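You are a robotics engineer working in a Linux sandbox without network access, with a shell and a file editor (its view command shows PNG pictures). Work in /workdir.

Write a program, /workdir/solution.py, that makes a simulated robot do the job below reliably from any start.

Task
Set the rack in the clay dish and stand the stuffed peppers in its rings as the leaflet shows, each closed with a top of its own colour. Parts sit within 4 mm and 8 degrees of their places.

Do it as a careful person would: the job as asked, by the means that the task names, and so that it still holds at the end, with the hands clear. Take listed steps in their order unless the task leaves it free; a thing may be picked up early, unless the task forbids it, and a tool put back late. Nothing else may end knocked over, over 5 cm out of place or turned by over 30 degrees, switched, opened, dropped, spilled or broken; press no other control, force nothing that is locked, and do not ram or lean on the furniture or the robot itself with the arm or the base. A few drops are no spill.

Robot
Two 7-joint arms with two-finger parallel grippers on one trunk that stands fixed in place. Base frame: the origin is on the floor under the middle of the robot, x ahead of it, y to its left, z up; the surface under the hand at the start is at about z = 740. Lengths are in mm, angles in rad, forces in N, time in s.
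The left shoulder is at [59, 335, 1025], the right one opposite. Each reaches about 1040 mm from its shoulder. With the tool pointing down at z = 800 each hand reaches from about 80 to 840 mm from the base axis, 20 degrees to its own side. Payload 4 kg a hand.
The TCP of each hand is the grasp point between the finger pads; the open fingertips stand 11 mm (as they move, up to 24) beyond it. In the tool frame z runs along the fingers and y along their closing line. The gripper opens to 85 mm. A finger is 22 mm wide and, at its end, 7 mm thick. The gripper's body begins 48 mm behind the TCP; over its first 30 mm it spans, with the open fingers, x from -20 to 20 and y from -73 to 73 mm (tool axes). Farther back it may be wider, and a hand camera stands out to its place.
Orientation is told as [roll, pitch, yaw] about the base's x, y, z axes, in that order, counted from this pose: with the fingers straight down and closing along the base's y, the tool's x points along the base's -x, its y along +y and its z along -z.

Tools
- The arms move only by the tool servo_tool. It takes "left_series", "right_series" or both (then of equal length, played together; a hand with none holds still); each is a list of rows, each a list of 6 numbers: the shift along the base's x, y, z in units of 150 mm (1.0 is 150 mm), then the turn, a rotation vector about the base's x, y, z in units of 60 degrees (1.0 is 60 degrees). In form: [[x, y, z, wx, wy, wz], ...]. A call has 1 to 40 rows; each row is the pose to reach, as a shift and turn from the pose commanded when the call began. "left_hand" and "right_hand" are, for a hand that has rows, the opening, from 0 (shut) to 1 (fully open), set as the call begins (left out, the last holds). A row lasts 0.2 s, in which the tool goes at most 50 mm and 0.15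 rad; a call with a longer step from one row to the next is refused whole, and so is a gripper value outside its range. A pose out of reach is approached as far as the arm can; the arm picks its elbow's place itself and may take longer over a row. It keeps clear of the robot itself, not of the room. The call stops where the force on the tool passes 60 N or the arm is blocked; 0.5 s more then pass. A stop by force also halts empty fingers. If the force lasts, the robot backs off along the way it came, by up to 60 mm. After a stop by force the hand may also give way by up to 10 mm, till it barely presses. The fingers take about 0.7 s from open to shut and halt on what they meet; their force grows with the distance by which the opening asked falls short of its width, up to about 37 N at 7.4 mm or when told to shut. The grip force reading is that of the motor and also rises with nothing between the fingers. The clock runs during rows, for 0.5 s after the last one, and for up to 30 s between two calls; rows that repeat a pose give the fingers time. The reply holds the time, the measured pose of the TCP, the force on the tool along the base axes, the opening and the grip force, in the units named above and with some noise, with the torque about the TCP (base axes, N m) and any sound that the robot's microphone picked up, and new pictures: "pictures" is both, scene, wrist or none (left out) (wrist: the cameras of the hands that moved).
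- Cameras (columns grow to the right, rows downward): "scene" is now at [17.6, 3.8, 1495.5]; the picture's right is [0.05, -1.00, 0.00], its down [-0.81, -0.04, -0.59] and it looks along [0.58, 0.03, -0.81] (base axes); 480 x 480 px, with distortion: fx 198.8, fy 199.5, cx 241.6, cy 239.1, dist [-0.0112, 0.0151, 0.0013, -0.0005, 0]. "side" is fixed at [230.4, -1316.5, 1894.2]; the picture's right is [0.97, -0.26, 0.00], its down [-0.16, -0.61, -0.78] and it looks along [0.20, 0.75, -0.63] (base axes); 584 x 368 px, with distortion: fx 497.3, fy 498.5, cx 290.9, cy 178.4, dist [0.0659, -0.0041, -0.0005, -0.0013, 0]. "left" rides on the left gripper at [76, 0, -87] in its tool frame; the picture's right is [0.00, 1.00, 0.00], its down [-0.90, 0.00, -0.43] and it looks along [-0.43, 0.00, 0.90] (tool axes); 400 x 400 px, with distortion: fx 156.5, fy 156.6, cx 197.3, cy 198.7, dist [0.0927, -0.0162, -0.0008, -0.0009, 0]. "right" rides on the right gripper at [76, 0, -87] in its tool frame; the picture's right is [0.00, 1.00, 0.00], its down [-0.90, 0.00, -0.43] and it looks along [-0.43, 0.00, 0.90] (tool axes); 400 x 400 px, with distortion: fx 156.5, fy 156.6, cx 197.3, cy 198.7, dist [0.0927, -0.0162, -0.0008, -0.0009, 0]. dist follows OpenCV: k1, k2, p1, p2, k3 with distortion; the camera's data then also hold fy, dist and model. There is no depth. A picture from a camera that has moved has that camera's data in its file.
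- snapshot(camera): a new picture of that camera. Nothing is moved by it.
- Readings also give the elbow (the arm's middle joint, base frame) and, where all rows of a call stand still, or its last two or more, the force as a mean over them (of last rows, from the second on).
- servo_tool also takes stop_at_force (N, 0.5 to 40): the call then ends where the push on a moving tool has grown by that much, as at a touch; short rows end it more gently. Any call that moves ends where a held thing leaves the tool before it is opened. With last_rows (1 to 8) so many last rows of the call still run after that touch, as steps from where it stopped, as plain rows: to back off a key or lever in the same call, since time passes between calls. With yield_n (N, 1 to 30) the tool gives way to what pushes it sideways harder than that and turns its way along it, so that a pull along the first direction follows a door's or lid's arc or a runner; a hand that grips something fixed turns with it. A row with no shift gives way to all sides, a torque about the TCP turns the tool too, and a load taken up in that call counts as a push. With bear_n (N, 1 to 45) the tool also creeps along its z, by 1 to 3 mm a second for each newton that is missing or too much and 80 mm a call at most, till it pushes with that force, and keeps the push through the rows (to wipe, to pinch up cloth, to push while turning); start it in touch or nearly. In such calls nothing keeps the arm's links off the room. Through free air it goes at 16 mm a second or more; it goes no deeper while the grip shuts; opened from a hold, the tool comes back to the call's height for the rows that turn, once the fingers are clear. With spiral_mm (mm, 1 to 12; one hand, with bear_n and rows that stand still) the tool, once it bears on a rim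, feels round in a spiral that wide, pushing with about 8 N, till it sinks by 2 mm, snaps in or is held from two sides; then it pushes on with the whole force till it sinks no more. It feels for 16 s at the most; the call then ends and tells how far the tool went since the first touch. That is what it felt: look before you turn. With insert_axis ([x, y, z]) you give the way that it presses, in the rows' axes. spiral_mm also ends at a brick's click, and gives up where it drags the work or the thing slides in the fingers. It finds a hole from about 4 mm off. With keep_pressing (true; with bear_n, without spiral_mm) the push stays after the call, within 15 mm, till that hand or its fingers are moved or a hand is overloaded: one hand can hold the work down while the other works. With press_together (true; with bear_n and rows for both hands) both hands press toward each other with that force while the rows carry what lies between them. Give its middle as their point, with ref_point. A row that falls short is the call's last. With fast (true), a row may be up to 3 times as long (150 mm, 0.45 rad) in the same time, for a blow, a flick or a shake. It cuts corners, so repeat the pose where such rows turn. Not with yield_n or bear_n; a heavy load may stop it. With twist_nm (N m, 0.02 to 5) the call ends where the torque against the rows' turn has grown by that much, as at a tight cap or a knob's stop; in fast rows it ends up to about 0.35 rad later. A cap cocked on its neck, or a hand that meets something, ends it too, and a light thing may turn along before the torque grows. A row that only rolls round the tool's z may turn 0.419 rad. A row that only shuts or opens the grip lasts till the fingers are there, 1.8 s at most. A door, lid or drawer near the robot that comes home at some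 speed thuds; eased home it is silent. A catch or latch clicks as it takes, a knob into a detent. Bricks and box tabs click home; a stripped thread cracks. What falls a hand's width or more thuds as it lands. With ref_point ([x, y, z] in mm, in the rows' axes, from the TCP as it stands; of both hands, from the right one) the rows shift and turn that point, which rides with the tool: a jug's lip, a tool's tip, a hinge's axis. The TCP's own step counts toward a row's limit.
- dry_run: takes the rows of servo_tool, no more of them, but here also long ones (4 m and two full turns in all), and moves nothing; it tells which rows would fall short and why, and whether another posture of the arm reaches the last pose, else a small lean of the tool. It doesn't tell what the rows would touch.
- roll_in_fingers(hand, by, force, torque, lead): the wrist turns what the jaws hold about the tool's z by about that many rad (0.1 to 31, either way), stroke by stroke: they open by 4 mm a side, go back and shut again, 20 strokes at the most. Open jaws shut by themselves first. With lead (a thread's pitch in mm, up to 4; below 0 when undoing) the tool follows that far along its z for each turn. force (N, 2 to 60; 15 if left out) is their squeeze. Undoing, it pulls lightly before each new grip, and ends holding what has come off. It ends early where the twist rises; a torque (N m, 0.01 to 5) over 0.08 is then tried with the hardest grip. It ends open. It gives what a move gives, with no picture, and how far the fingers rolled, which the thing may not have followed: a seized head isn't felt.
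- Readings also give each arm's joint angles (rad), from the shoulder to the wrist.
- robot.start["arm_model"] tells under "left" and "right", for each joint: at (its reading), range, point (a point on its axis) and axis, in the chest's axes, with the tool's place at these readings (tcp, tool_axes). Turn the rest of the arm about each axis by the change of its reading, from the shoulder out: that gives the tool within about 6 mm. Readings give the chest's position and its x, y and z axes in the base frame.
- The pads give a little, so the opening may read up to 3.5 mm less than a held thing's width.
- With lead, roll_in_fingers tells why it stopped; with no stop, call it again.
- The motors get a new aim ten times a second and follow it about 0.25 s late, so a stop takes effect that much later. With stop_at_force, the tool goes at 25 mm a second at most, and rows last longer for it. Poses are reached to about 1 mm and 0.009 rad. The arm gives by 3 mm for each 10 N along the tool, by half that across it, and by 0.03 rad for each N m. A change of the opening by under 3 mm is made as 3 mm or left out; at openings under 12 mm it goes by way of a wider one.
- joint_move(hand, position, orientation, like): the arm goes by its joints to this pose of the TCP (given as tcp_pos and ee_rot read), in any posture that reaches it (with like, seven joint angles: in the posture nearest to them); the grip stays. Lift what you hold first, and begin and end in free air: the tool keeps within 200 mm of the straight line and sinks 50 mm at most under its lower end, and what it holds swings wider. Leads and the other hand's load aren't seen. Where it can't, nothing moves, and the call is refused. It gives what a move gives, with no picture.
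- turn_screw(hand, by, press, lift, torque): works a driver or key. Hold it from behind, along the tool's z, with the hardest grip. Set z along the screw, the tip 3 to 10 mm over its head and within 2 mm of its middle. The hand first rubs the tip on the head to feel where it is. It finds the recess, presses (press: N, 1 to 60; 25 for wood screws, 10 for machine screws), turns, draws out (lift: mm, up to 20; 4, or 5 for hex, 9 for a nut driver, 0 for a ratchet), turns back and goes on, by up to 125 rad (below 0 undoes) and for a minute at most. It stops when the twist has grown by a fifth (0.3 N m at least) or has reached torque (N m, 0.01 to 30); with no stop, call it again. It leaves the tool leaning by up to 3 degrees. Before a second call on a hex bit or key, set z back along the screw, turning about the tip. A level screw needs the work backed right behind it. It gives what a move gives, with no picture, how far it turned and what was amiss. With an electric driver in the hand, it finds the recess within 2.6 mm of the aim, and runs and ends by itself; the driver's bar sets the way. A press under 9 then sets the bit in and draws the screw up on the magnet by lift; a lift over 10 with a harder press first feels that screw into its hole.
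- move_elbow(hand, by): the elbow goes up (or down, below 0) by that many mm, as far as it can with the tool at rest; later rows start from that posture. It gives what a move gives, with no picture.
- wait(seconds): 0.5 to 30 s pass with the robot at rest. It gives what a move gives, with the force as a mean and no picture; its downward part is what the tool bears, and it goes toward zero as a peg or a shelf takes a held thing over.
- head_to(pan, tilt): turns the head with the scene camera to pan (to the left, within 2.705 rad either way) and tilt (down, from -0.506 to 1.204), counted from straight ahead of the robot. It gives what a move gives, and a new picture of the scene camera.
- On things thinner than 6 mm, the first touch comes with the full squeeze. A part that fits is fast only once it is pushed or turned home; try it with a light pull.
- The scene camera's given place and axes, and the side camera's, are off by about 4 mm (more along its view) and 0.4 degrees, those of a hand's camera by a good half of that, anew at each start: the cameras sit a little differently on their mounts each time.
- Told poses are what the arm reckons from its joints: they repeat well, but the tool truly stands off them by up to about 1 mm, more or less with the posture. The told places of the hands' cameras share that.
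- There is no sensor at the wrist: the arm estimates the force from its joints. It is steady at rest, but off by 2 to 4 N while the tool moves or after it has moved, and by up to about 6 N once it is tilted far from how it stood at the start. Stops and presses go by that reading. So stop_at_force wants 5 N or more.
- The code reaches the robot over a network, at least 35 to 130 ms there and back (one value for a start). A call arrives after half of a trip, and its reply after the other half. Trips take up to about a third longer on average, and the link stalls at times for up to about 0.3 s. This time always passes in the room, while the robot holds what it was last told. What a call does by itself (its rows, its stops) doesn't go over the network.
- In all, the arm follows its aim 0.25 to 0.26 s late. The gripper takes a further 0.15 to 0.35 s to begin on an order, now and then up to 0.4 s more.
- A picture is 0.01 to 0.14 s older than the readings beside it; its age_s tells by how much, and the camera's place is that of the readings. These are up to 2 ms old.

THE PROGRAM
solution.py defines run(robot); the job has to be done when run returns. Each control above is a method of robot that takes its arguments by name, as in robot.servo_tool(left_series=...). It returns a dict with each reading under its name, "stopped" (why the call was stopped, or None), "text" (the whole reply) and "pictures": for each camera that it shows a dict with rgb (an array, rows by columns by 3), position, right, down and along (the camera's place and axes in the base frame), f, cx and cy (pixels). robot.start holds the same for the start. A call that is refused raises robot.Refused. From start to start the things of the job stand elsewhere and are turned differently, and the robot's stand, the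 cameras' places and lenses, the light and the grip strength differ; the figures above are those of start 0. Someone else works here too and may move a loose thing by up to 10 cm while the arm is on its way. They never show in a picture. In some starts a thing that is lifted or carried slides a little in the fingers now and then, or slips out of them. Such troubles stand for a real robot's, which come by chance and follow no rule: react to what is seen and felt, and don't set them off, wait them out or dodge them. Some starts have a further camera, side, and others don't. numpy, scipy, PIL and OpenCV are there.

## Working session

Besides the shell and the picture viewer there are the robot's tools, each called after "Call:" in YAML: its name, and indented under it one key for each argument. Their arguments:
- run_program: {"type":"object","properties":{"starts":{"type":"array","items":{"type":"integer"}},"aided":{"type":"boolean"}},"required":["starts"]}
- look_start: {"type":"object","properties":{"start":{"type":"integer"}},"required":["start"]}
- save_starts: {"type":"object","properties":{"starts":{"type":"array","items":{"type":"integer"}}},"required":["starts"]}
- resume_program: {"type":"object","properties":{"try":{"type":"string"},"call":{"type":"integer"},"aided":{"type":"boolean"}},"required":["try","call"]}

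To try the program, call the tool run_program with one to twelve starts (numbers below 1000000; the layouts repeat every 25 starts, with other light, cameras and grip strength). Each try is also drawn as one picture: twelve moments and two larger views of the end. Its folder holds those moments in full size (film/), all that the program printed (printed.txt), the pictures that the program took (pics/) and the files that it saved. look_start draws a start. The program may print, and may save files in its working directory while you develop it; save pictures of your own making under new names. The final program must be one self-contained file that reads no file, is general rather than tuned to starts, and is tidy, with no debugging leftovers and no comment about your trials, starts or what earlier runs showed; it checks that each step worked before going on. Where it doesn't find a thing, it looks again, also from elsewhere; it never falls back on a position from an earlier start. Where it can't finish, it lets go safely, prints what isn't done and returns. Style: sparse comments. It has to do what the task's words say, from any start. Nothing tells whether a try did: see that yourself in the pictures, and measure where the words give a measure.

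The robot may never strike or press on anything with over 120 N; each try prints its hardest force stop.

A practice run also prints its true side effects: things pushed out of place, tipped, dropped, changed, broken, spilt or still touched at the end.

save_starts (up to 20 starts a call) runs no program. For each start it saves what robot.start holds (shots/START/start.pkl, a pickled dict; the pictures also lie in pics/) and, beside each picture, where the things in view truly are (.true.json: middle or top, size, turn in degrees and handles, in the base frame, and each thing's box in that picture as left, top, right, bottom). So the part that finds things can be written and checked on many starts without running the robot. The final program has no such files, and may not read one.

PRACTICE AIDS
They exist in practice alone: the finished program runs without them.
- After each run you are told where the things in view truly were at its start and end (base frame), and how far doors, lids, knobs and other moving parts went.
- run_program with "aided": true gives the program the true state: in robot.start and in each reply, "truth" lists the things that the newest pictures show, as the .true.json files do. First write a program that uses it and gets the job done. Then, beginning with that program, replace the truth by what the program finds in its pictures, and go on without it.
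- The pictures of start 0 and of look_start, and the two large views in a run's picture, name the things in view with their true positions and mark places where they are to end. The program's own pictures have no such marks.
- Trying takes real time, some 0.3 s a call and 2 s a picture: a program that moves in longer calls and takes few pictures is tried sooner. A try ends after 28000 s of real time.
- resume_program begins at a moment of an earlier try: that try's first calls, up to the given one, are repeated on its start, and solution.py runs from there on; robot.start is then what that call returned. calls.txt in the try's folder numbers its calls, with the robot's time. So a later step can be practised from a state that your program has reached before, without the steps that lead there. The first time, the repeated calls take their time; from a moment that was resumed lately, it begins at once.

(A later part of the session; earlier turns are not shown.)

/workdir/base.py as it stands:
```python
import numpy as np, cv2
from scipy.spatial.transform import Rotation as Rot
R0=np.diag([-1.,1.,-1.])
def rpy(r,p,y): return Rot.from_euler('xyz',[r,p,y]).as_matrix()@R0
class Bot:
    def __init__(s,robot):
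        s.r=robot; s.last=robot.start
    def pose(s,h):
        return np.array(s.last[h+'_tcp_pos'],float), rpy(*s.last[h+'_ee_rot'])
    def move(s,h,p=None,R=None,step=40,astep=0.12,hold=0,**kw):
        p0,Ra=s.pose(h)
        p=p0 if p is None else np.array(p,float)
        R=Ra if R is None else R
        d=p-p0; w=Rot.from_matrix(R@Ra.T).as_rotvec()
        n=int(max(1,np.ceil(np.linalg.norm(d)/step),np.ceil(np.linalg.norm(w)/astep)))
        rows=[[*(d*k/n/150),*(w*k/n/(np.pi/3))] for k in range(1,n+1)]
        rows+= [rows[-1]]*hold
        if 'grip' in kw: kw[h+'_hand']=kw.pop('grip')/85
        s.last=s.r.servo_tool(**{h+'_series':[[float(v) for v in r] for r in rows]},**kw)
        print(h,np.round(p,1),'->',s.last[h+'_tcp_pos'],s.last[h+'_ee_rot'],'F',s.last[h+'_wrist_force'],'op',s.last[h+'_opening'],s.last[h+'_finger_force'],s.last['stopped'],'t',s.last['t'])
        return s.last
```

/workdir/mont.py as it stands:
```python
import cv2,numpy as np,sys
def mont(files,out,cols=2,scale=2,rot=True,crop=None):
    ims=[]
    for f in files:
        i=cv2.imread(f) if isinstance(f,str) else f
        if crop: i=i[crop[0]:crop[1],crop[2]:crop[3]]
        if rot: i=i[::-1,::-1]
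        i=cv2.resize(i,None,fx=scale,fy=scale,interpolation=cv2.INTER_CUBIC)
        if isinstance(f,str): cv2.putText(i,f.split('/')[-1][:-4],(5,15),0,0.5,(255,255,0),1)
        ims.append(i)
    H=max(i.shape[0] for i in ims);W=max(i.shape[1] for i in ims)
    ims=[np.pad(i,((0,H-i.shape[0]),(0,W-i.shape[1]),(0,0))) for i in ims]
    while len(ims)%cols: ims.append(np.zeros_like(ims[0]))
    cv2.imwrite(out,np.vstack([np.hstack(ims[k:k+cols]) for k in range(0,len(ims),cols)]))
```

View /tmp/a.png

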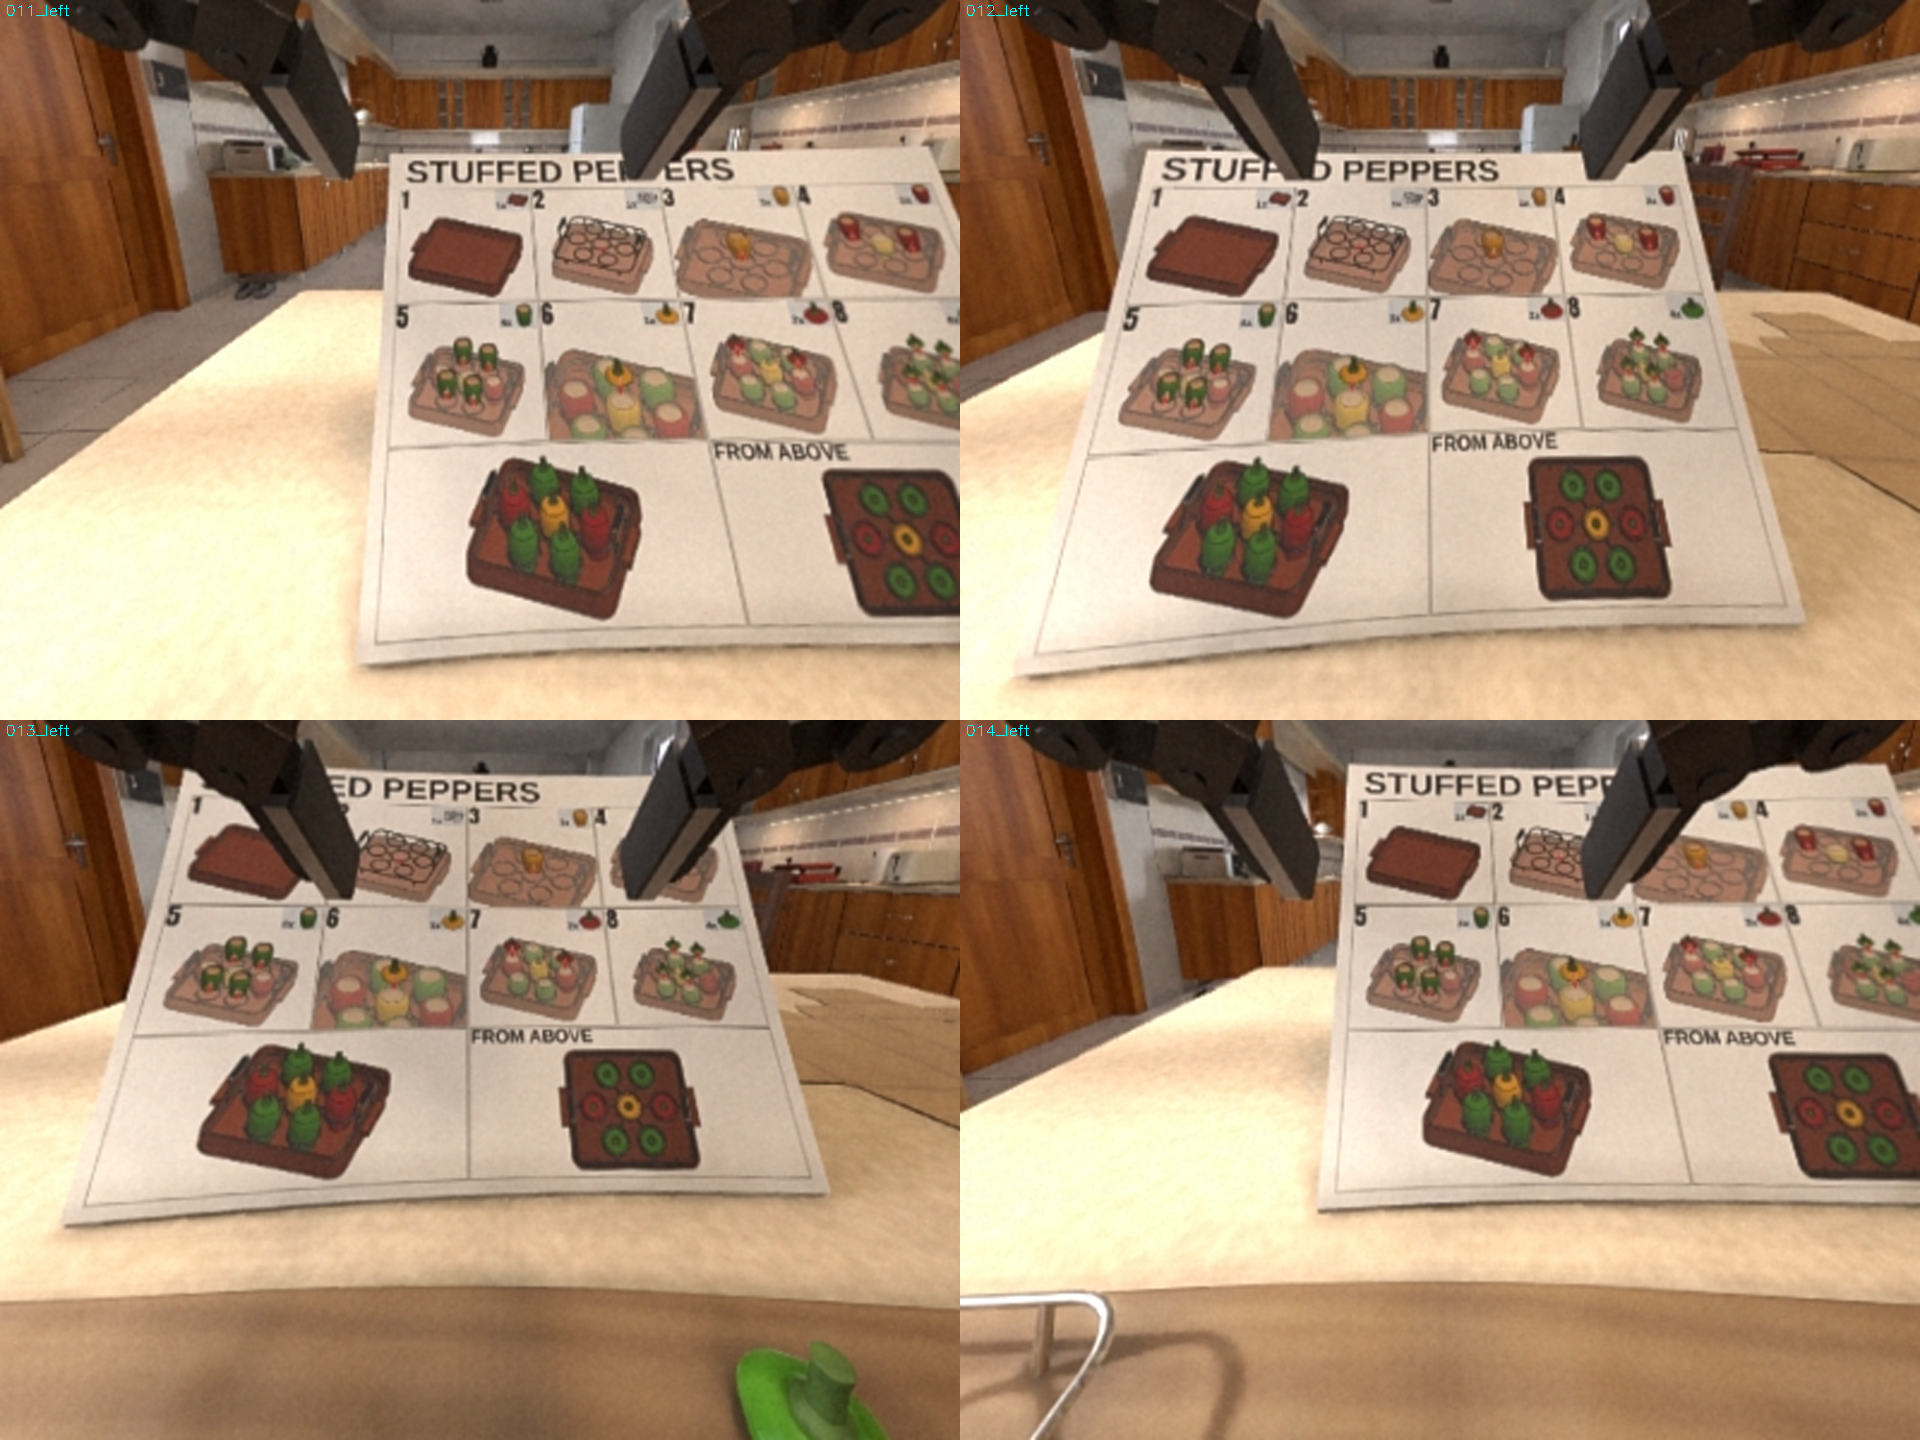

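View /tmp/b.png

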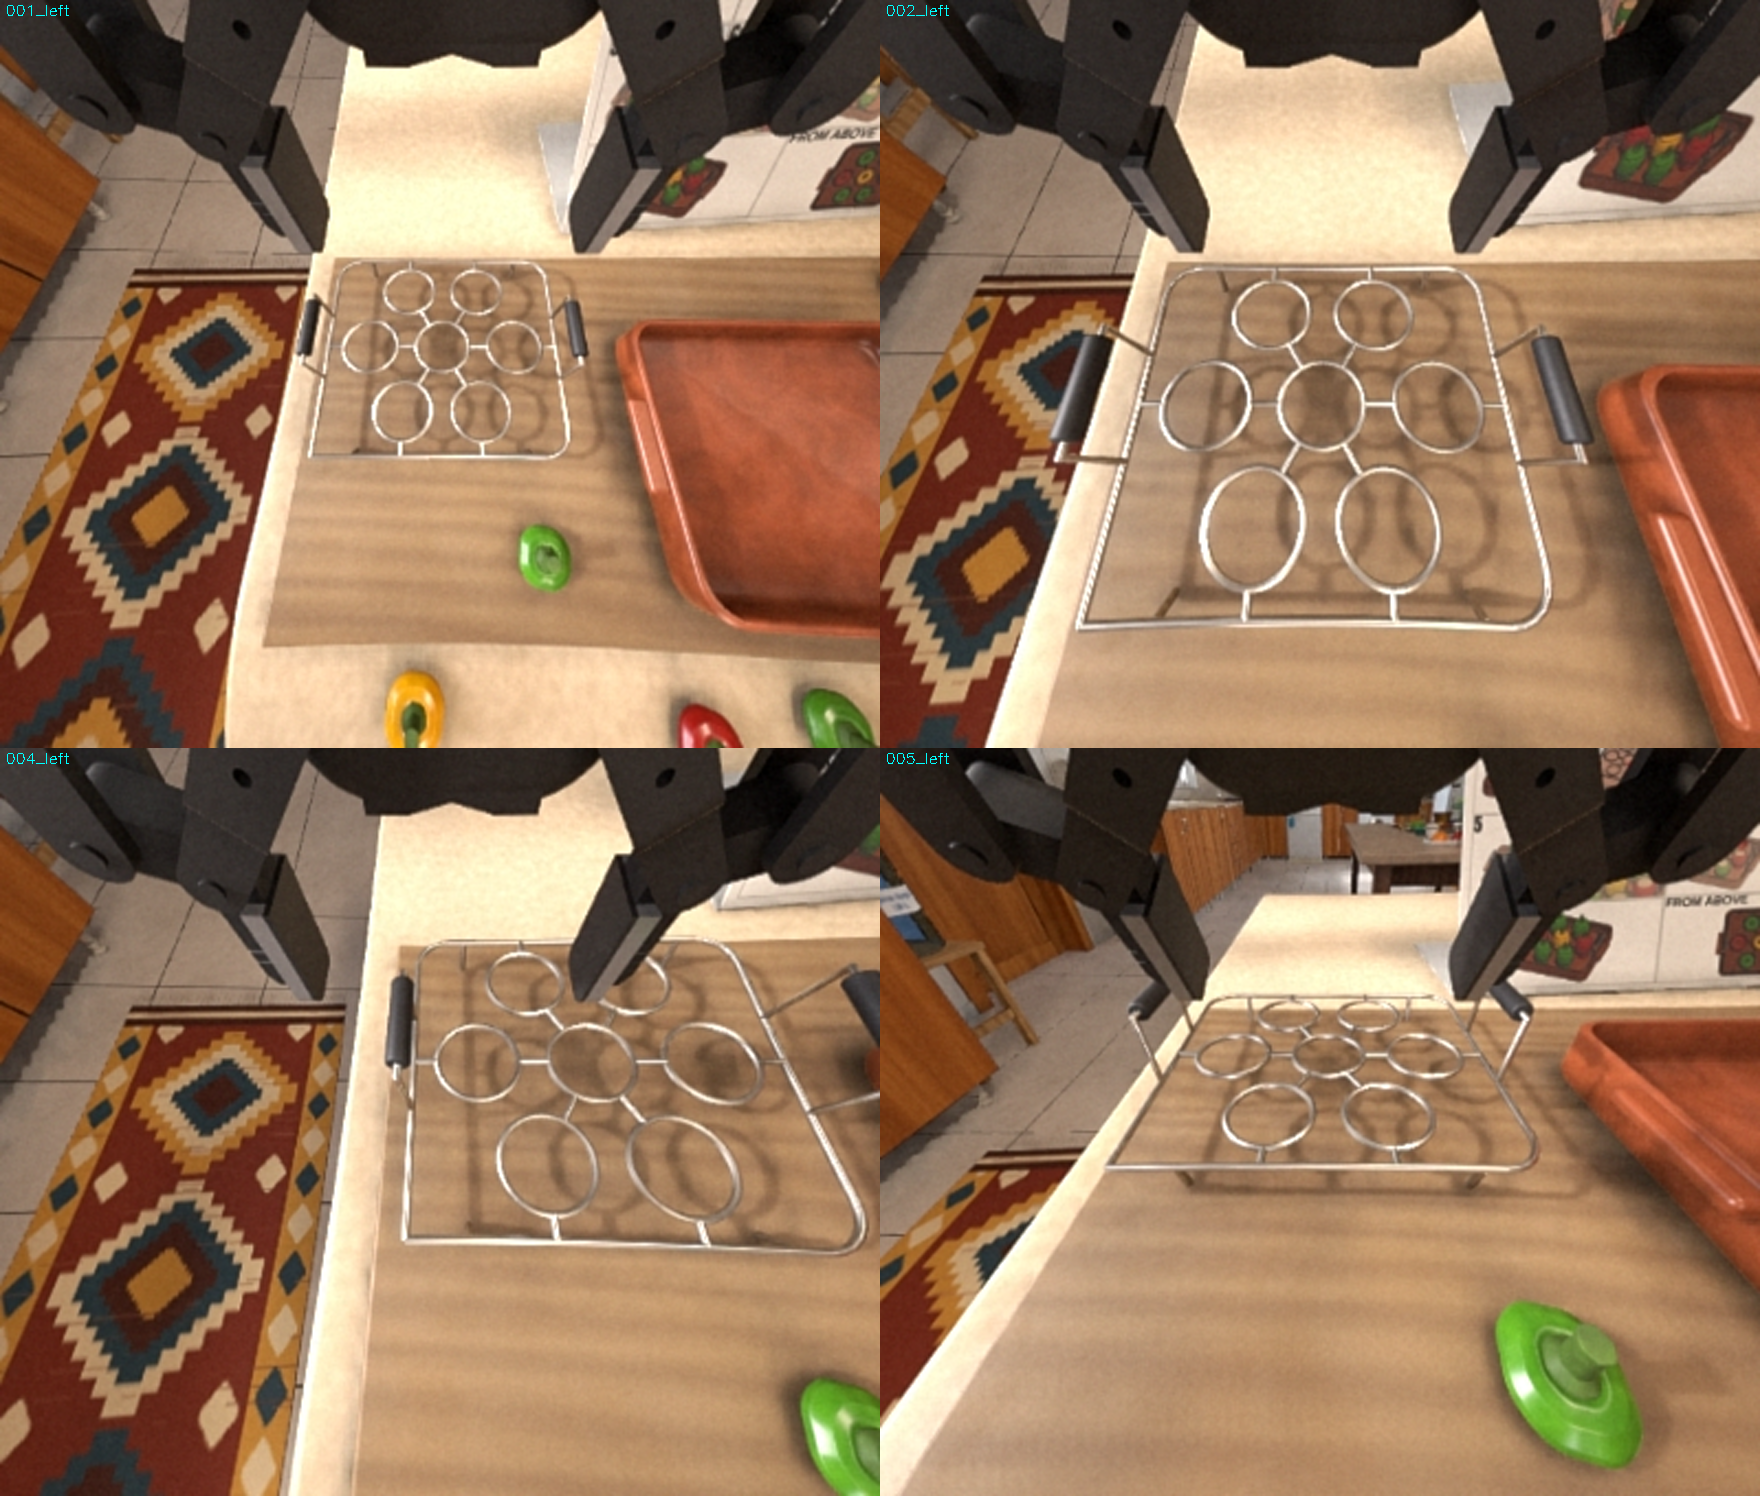

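View /tmp/c.png

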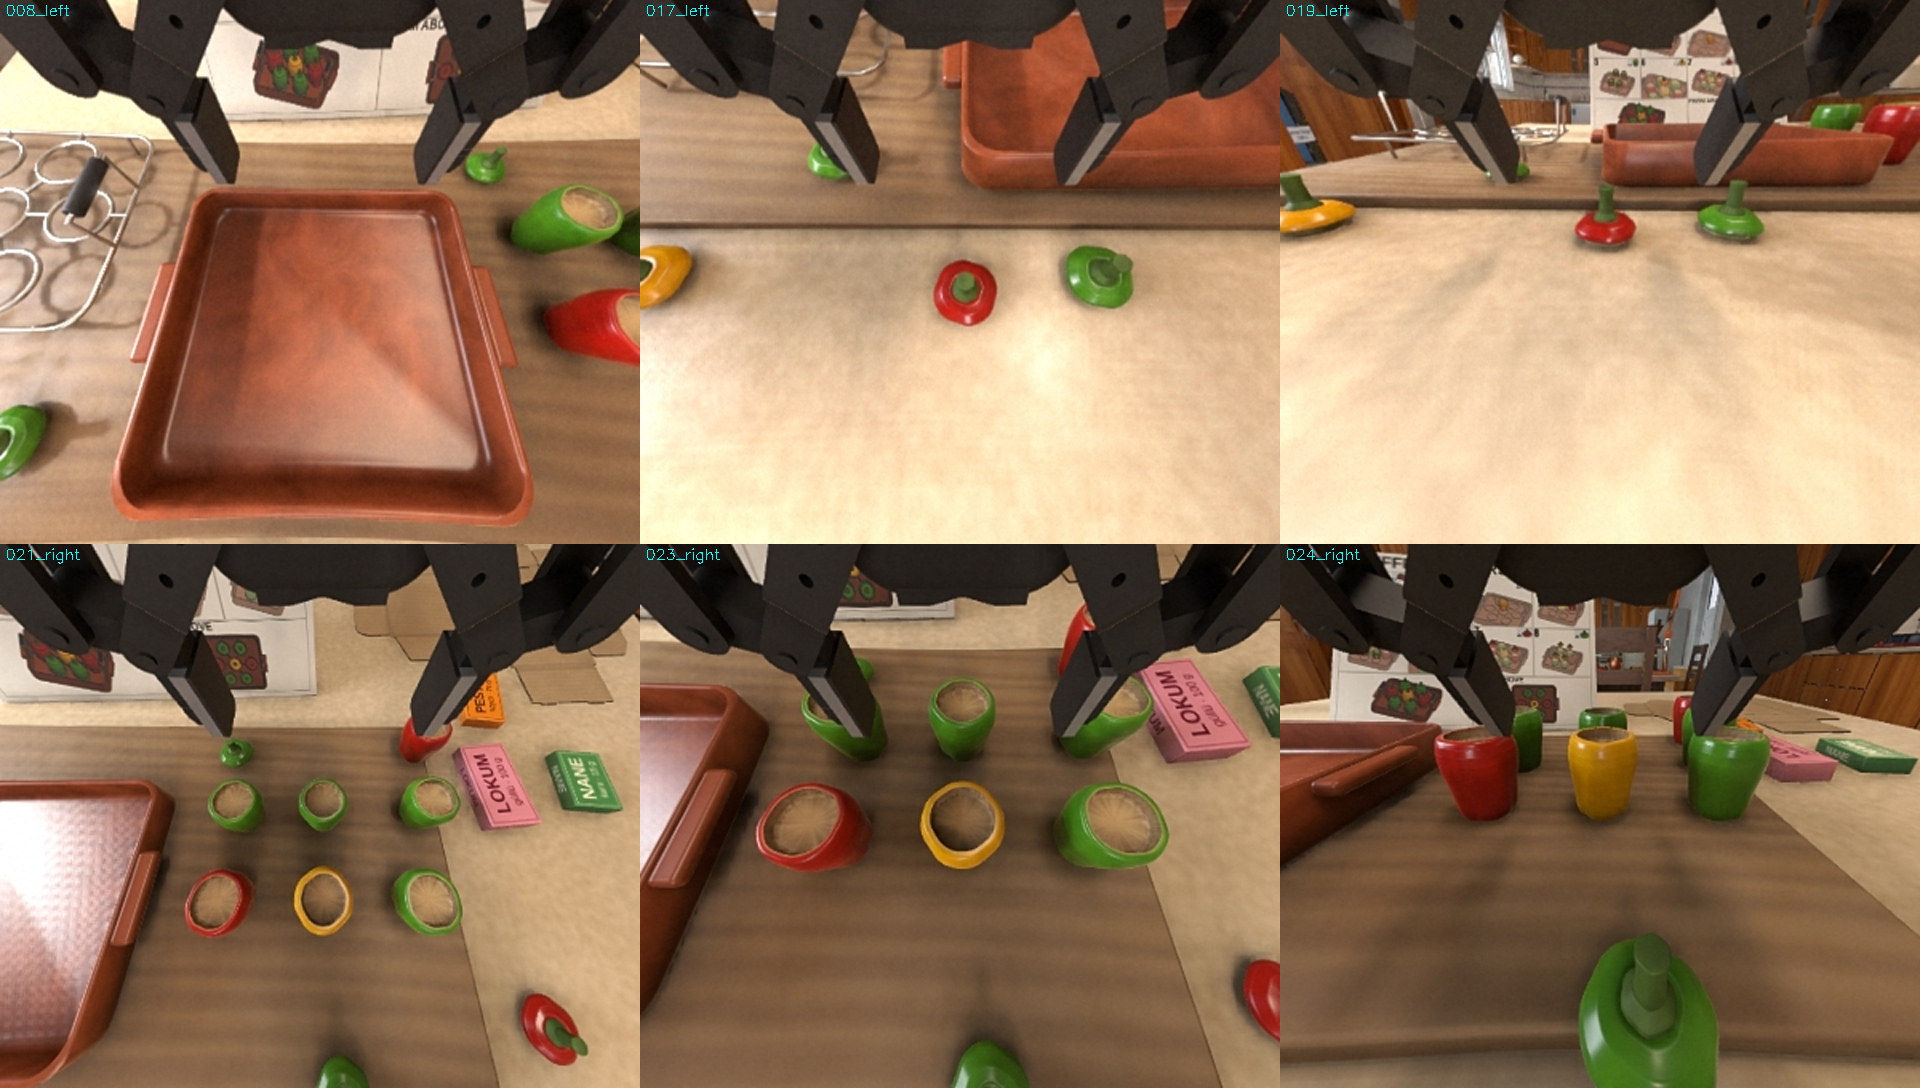

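```bash
cd /workdir; cat > geo.py <<'E'
import numpy as np,cv2,json
def load(path):
    c=json.load(open(path+'.json'))
    c={k:(np.array(v,float) if isinstance(v,list) else v) for k,v in c.items()}
    c['rgb']=cv2.imread(path+'.png')[:,:,::-1].copy()
    return c
def proj(c,P):
    P=np.asarray(P,float)-c['position']
    z=P@c['along']; x=P@c['right']/z; y=P@c['down']/z
    k1,k2,p1,p2,k3=c['dist']; r=x*x+y*y; g=1+k1*r+k2*r*r+k3*r**3
    u=x*g+2*p1*x*y+p2*(r+2*x*x); v=y*g+p1*(r+2*y*y)+2*p2*x*y
    bad=(z<=0)|(r>3.2)
    return np.stack([np.where(bad,-99,u*c['f']+c['cx']),np.where(bad,-99,v*c['fy']+c['cy'])],-1)
def rays(c,uv):
    K=np.array([[c['f'],0,c['cx']],[0,c['fy'],c['cy']],[0,0,1]])
    n=cv2.undistortPointsIter(np.asarray(uv,float).reshape(-1,1,2),K,c['dist'],None,None,(3,30,1e-6))[:,0]
    d=n[:,:1]*c['right']+n[:,1:]*c['down']+c['along']
    return d/np.linalg.norm(d,axis=1,keepdims=True)
def plane(c,o,a,b,na,nb,res,grid=10):
    # picture of plane through o; a: right, b: up
    i=np.arange(-nb,nb+1e-6,res)[::-1]; j=np.arange(-na,na+1e-6,res)
    P=np.array(o,float)+j[None,:,None]*np.array(a,float)+i[:,None,None]*np.array(b,float)
    uv=proj(c,P).astype(np.float32)
    im=cv2.remap(c['rgb'],uv[...,0],uv[...,1],cv2.INTER_CUBIC)[:,:,::-1].copy()
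    if grid:
        o2=im.copy()
        for g in np.arange(-(na//grid)*grid,na+1,grid):
            x=int(round((g+na)/res)); cv2.line(o2,(x,0),(x,im.shape[0]),(255,255,0) if g else (255,0,255),1)
        for g in np.arange(-(nb//grid)*grid,nb+1,grid):
            y=int(round((nb-g)/res)); cv2.line(o2,(0,y),(im.shape[1],y),(255,255,0) if g else (255,0,255),1)
        im=cv2.addWeighted(im,.7,o2,.3,0)
    return im
def tri(cs,uvs):
    A=np.zeros((3,3));b=np.zeros(3)
    for c,uv in zip(cs,uvs):
        d=rays(c,[uv])[0];M=np.eye(3)-np.outer(d,d);A+=M;b+=M@c['position']
    return np.linalg.solve(A,b)
E
python3 -c "
from geo import *
from mont import *
p='runs/003_start0/pics/'
c={k:load(p+f'{k:03d}_left') for k in (1,2,4,5,8,19,17)}
ims=[plane(c[k],[733,363,772],[0,-1,0],[1,0,0],125,110,0.27) for k in (2,4,5,1)]
mont(ims,'/tmp/a.png',2,1,False)
"
```

```text
(no output)
```

View /tmp/a.png

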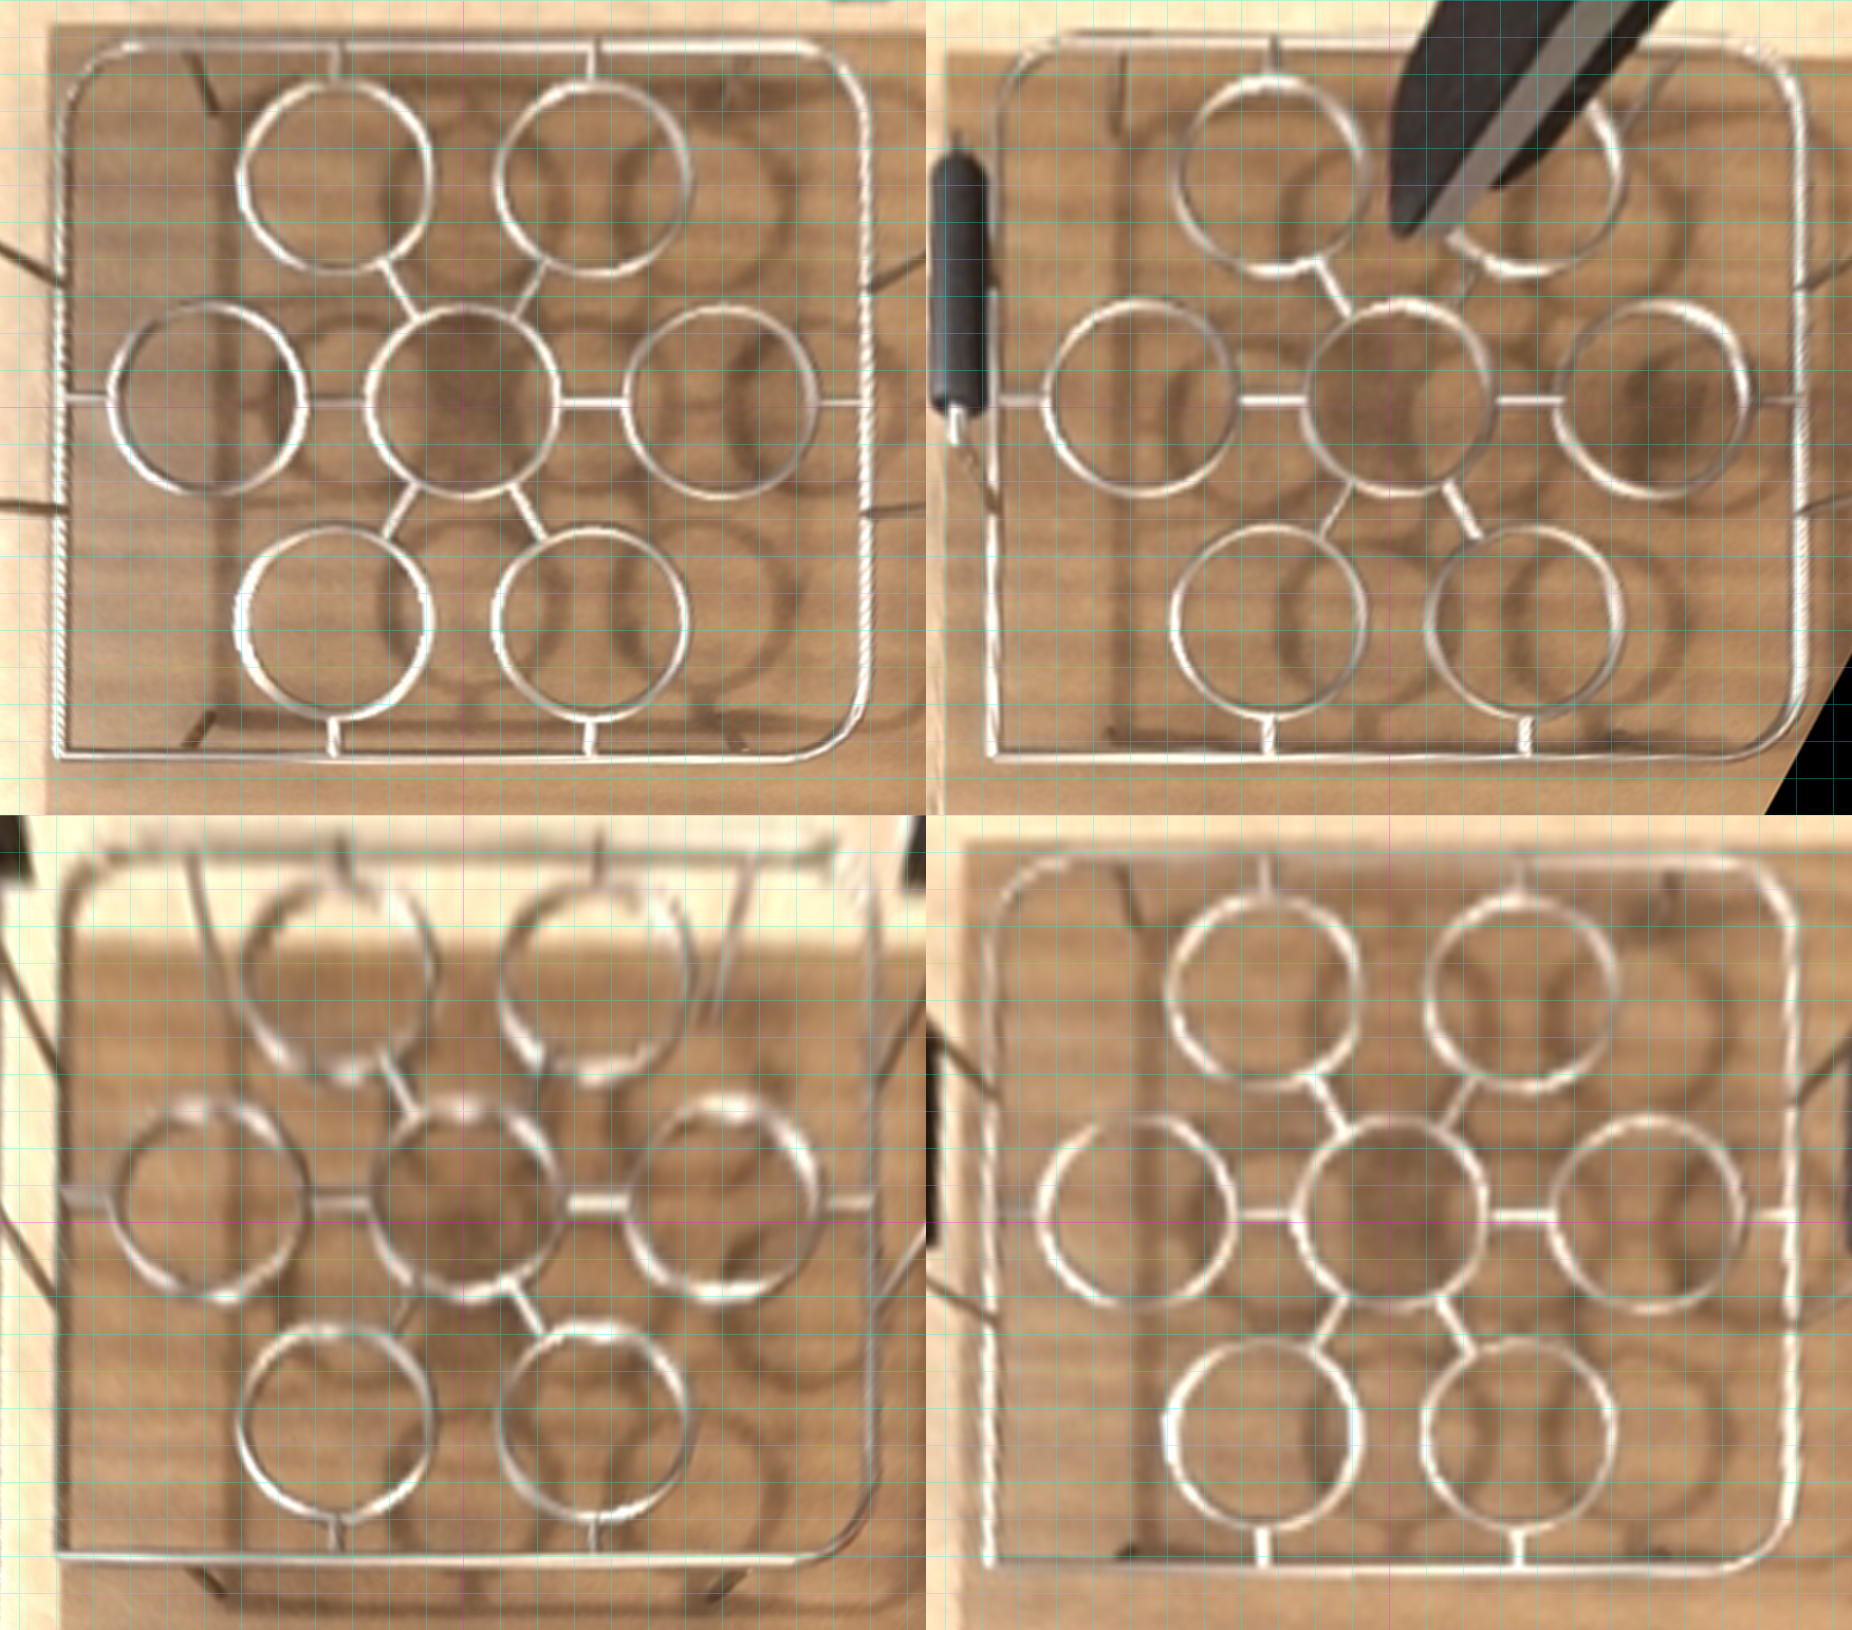

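```bash
cd /workdir; python3 -c "
import pickle,numpy as np
from base import *
from mont import *
np.set_printoptions(precision=2,suppress=True,linewidth=200)
for s in range(12):
    d=pickle.load(open(f'shots/{s}/start.pkl','rb'))
    for h in('left','right'):
        c=d['pictures'][h];R=rpy(*d[h+'_ee_rot'])
        print(s,h,R.T@(c['position']-d[h+'_tcp_pos']),R.T@c['along']*100,R.T@c['right']*100,c['f'],c['cx'],c['cy'],c['dist'][:2],c['rgb'].shape,d[h+'_tcp_pos'])
    c=d['pictures']['scene'];print('   scene',c['position'],c['f'],c['rgb'].shape,d['head pan, tilt'],'side' in d['pictures'],d['chest position'])
mont([f'shots/{s}/pics/000_left.png' for s in range(12)],'/tmp/a.png',4,1)
"
```

```text
0 left [ 75.4    0.23 -86.5 ] [-43.06   0.08  90.26] [ -0.06 100.    -0.12] 156.5 197.3 198.7 [ 0.09 -0.02] (400, 400, 3) [490.1, 234.8, 1003.6]
0 right [ 74.9  -0.6 -87.7] [-43.05  -0.09  90.26] [ -0.19 100.     0.  ] 156.5 197.3 198.7 [ 0.09 -0.02] (400, 400, 3) [412.0, -203.0, 1098.6]
   scene [  17.6    3.8 1495.5] 198.8 (480, 480, 3) [0.052, 0.946] True [0.3, -0.0, 1024.8]
1 left [ 76.2   -0.55 -86.4 ] [-43.08  -0.    90.25] [  0.06 100.     0.04] 156.5 197.3 198.7 [ 0.09 -0.02] (400, 400, 3) [433.0, 153.7, 1104.0]
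1 right [ 76.32   0.88 -87.95] [-42.95  -0.14  90.3 ] [ -0.06 100.     0.13] 156.5 197.3 198.7 [ 0.09 -0.02] (400, 400, 3) [424.3, -177.6, 1103.4]
   scene [  18.2   17.8 1499. ] 184.0 (480, 480, 3) [0.236, 0.899] True [0.2, 0.0, 1024.8]
2 left [ 75.06   0.1  -86.5 ] [-43.02  -0.05  90.26] [  0.09 100.     0.11] 156.5 197.3 198.7 [ 0.09 -0.02] (400, 400, 3) [427.7, 168.9, 1087.2]
2 right [ 76.    -0.85 -87.9 ] [-43.12  -0.05  90.23] [  0.13 100.     0.12] 156.5 197.3 198.7 [ 0.09 -0.02] (400, 400, 3) [457.0, -294.5, 1029.5]
   scene [  27.3    4.  1510.2] 189.8 (480, 480, 3) [0.049, 0.759] True [-0.1, 0.1, 1024.6]
3 left [ 76.17  -0.7  -86.35] [-43.16   0.02  90.2 ] [ -0.07 100.    -0.06] 156.5 197.3 198.7 [ 0.09 -0.02] (400, 400, 3) [446.8, 109.9, 1039.7]
3 right [ 76.23   0.65 -87.75] [-42.97   0.08  90.3 ] [ -0.02 100.    -0.11] 156.5 197.3 198.7 [ 0.09 -0.02] (400, 400, 3) [482.3, -251.0, 995.1]
   scene [  22.1    5.8 1501.6] 227.1 (480, 480, 3) [0.073, 0.864] True [-0.1, 0.0, 1024.9]
4 left [ 76.3   0.8 -86.4] [-43.02   0.08  90.27] [  0.05 100.    -0.06] 156.5 197.3 198.7 [ 0.09 -0.02] (400, 400, 3) [513.4, 179.4, 1009.3]
4 right [ 74.6    0.75 -87.8 ] [-43.03   0.05  90.27] [  0.01 100.    -0.05] 156.5 197.3 198.7 [ 0.09 -0.02] (400, 400, 3) [523.0, -371.8, 1007.0]
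   scene [  27.5   -1.9 1510.4] 190.6 (480, 480, 3) [-0.023, 0.756] True [-0.0, 0.1, 1024.9]
5 left [ 75.34  -0.77 -86.53] [-42.96   0.17  90.3 ] [  0.03 100.    -0.18] 156.5 197.3 198.7 [ 0.09 -0.02] (400, 400, 3) [518.7, 162.0, 1026.5]
5 right [ 76.43   0.15 -87.65] [-42.9    0.23  90.33] [  0.18 100.    -0.16] 156.5 197.3 198.7 [ 0.09 -0.02] (400, 400, 3) [472.3, -269.0, 1021.7]
   scene [  26.6    1.1 1508.6] 228.2 (480, 480, 3) [0.014, 0.778] True [0.1, 0.0, 1024.9]
6 left [ 75.7  -0.7 -86.6] [-43.11   0.03  90.23] [ -0.04 100.    -0.05] 156.5 197.3 198.7 [ 0.09 -0.02] (400, 400, 3) [509.8, 187.4, 1002.1]
6 right [ 76.22   0.78 -87.65] [-43.06  -0.04  90.26] [ -0.05 100.     0.02] 156.5 197.3 198.7 [ 0.09 -0.02] (400, 400, 3) [436.5, -144.6, 1050.8]
   scene [  23.5   16.9 1506.3] 233.8 (480, 480, 3) [0.209, 0.806] True [-0.1, -0.1, 1024.8]
7 left [ 76.4  -0.6 -86.3] [-43.11  -0.03  90.23] [ -0.09 100.    -0.01] 156.5 197.3 198.7 [ 0.09 -0.02] (400, 400, 3) [437.0, 143.9, 1058.6]
7 right [ 76.6   1.3 -87.9] [-43.14  -0.11  90.22] [ -0.13 100.     0.05] 156.5 197.3 198.7 [ 0.09 -0.02] (400, 400, 3) [463.9, -283.1, 1096.3]
   scene [  21.1    6.  1500.2] 215.1 (480, 480, 3) [0.077, 0.881] True [0.1, -0.1, 1024.9]
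8 left [ 75.3   0.7 -86.2] [-43.05   0.07  90.26] [  0.08 100.    -0.04] 156.5 197.3 198.7 [ 0.09 -0.02] (400, 400, 3) [423.5, 179.9, 1088.6]
8 right [ 74.8   -0.68 -87.8 ] [-43.07   0.1   90.25] [  0.02 100.    -0.09] 156.5 197.3 198.7 [ 0.09 -0.02] (400, 400, 3) [482.8, -248.3, 1042.9]
   scene [  25.6   18.1 1510.6] 201.5 (480, 480, 3) [0.216, 0.754] True [0.1, -0.1, 1024.8]
9 left [ 76.2   -0.25 -86.4 ] [-43.1   -0.09  90.23] [  0.11 100.     0.16] 156.5 197.3 198.7 [ 0.09 -0.02] (400, 400, 3) [481.9, 250.8, 1007.8]
9 right [ 75.9   0.9 -87.8] [-43.14  -0.09  90.21] [ -0.02 100.     0.1 ] 156.5 197.3 198.7 [ 0.09 -0.02] (400, 400, 3) [515.2, -173.5, 1027.3]
   scene [  13.2   15.1 1492.1] 238.6 (480, 480, 3) [0.215, 0.991] True [0.0, -0.0, 1024.8]
10 left [ 75.4   0.4 -86.3] [-42.95   0.17  90.31] [  0.   100.    -0.18] 156.5 197.3 198.7 [ 0.09 -0.02] (400, 400, 3) [438.3, 137.5, 1101.8]
10 right [ 75.4  -0.5 -87.8] [-43.03   0.06  90.27] [  0.06 100.    -0.04] 156.5 197.3 198.7 [ 0.09 -0.02] (400, 400, 3) [430.8, -330.7, 1064.4]
   scene [  21.5   -6.4 1500.9] 196.7 (480, 480, 3) [-0.082, 0.874] True [0.0, -0.1, 1024.7]
11 left [ 75.43   0.6  -86.25] [-43.17  -0.32  90.2 ] [ -0.2  100.     0.26] 156.5 197.3 198.7 [ 0.09 -0.02] (400, 400, 3) [474.2, 265.7, 1056.1]
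11 right [ 75.5  -1.  -88. ] [-43.11  -0.21  90.23] [ -0.07 100.     0.21] 156.5 197.3 198.7 [ 0.09 -0.02] (400, 400, 3) [512.9, -179.5, 1001.2]
   scene [  24.8   16.5 1508.5] 235.2 (480, 480, 3) [0.201, 0.78] True [-0.0, 0.1, 1024.8]
```

View /tmp/a.png

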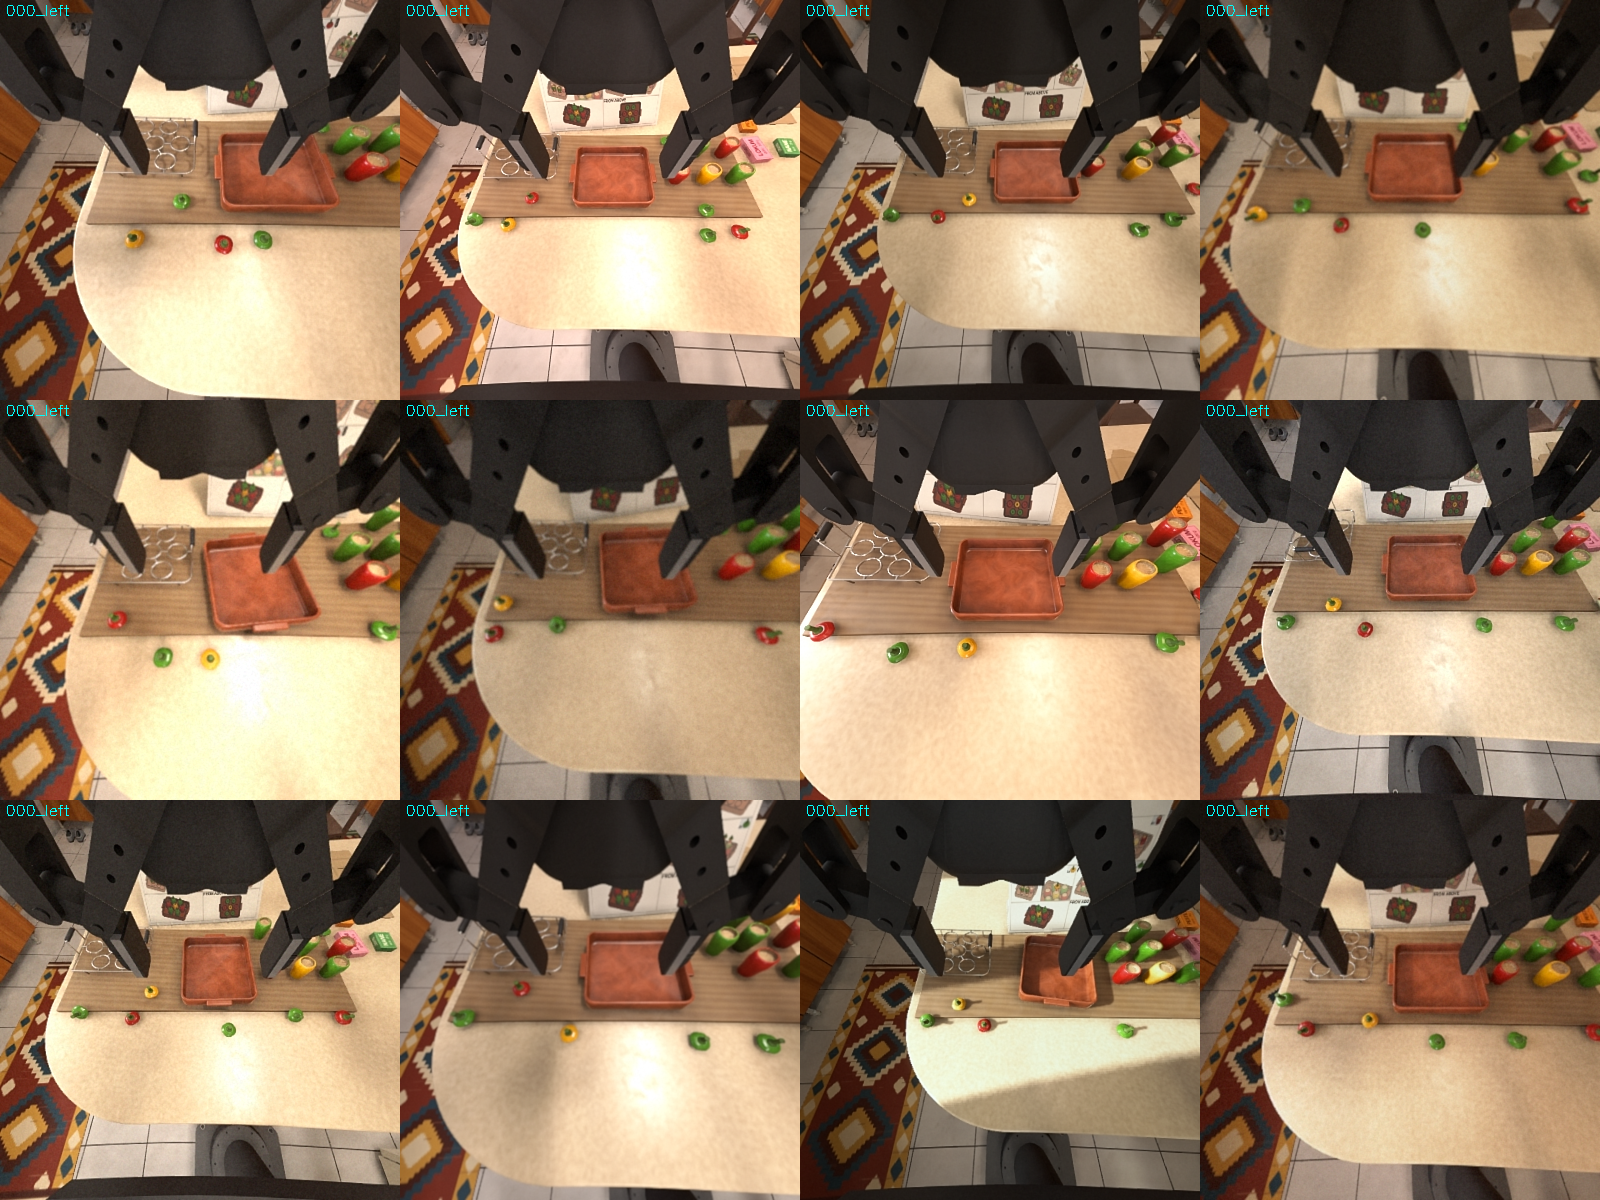

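```bash
cd /workdir; python3 -c "
from geo import *
from mont import *
from base import *
import pickle
ims=[]
for s,h in((1,'left'),(10,'left')):
    d=pickle.load(open(f'shots/{s}/start.pkl','rb'));c=d['pictures'][h];R=rpy(*d[h+'_ee_rot']);p=np.array(d[h+'_tcp_pos'])
    S=6;x0,y0=80,210
    im=c['rgb'][y0:340,x0:320,::-1].astype(np.float32)/255
    im=(cv2.resize(im**0.55,None,fx=S,fy=S,interpolation=cv2.INTER_CUBIC).clip(0,1)*255).astype(np.uint8)
    for sg in(1,-1):
        for q in ([11,42.6,11],[-11,42.6,11],[11,49.6,11],[11,42.6,-26.5],[-11,42.6,-26.5],[11,49.6,-26.5]):
            uv=proj(c,p+R@(np.array(q)*[1,sg,1]))
            cv2.circle(im,(int((uv[0]-x0+.5)*S),int((uv[1]-y0+.5)*S)),3,(0,0,255),-1)
    ims.append(im)
mont(ims,'/tmp/a.png',1,1,False)
"
```

```text
(no output)
```

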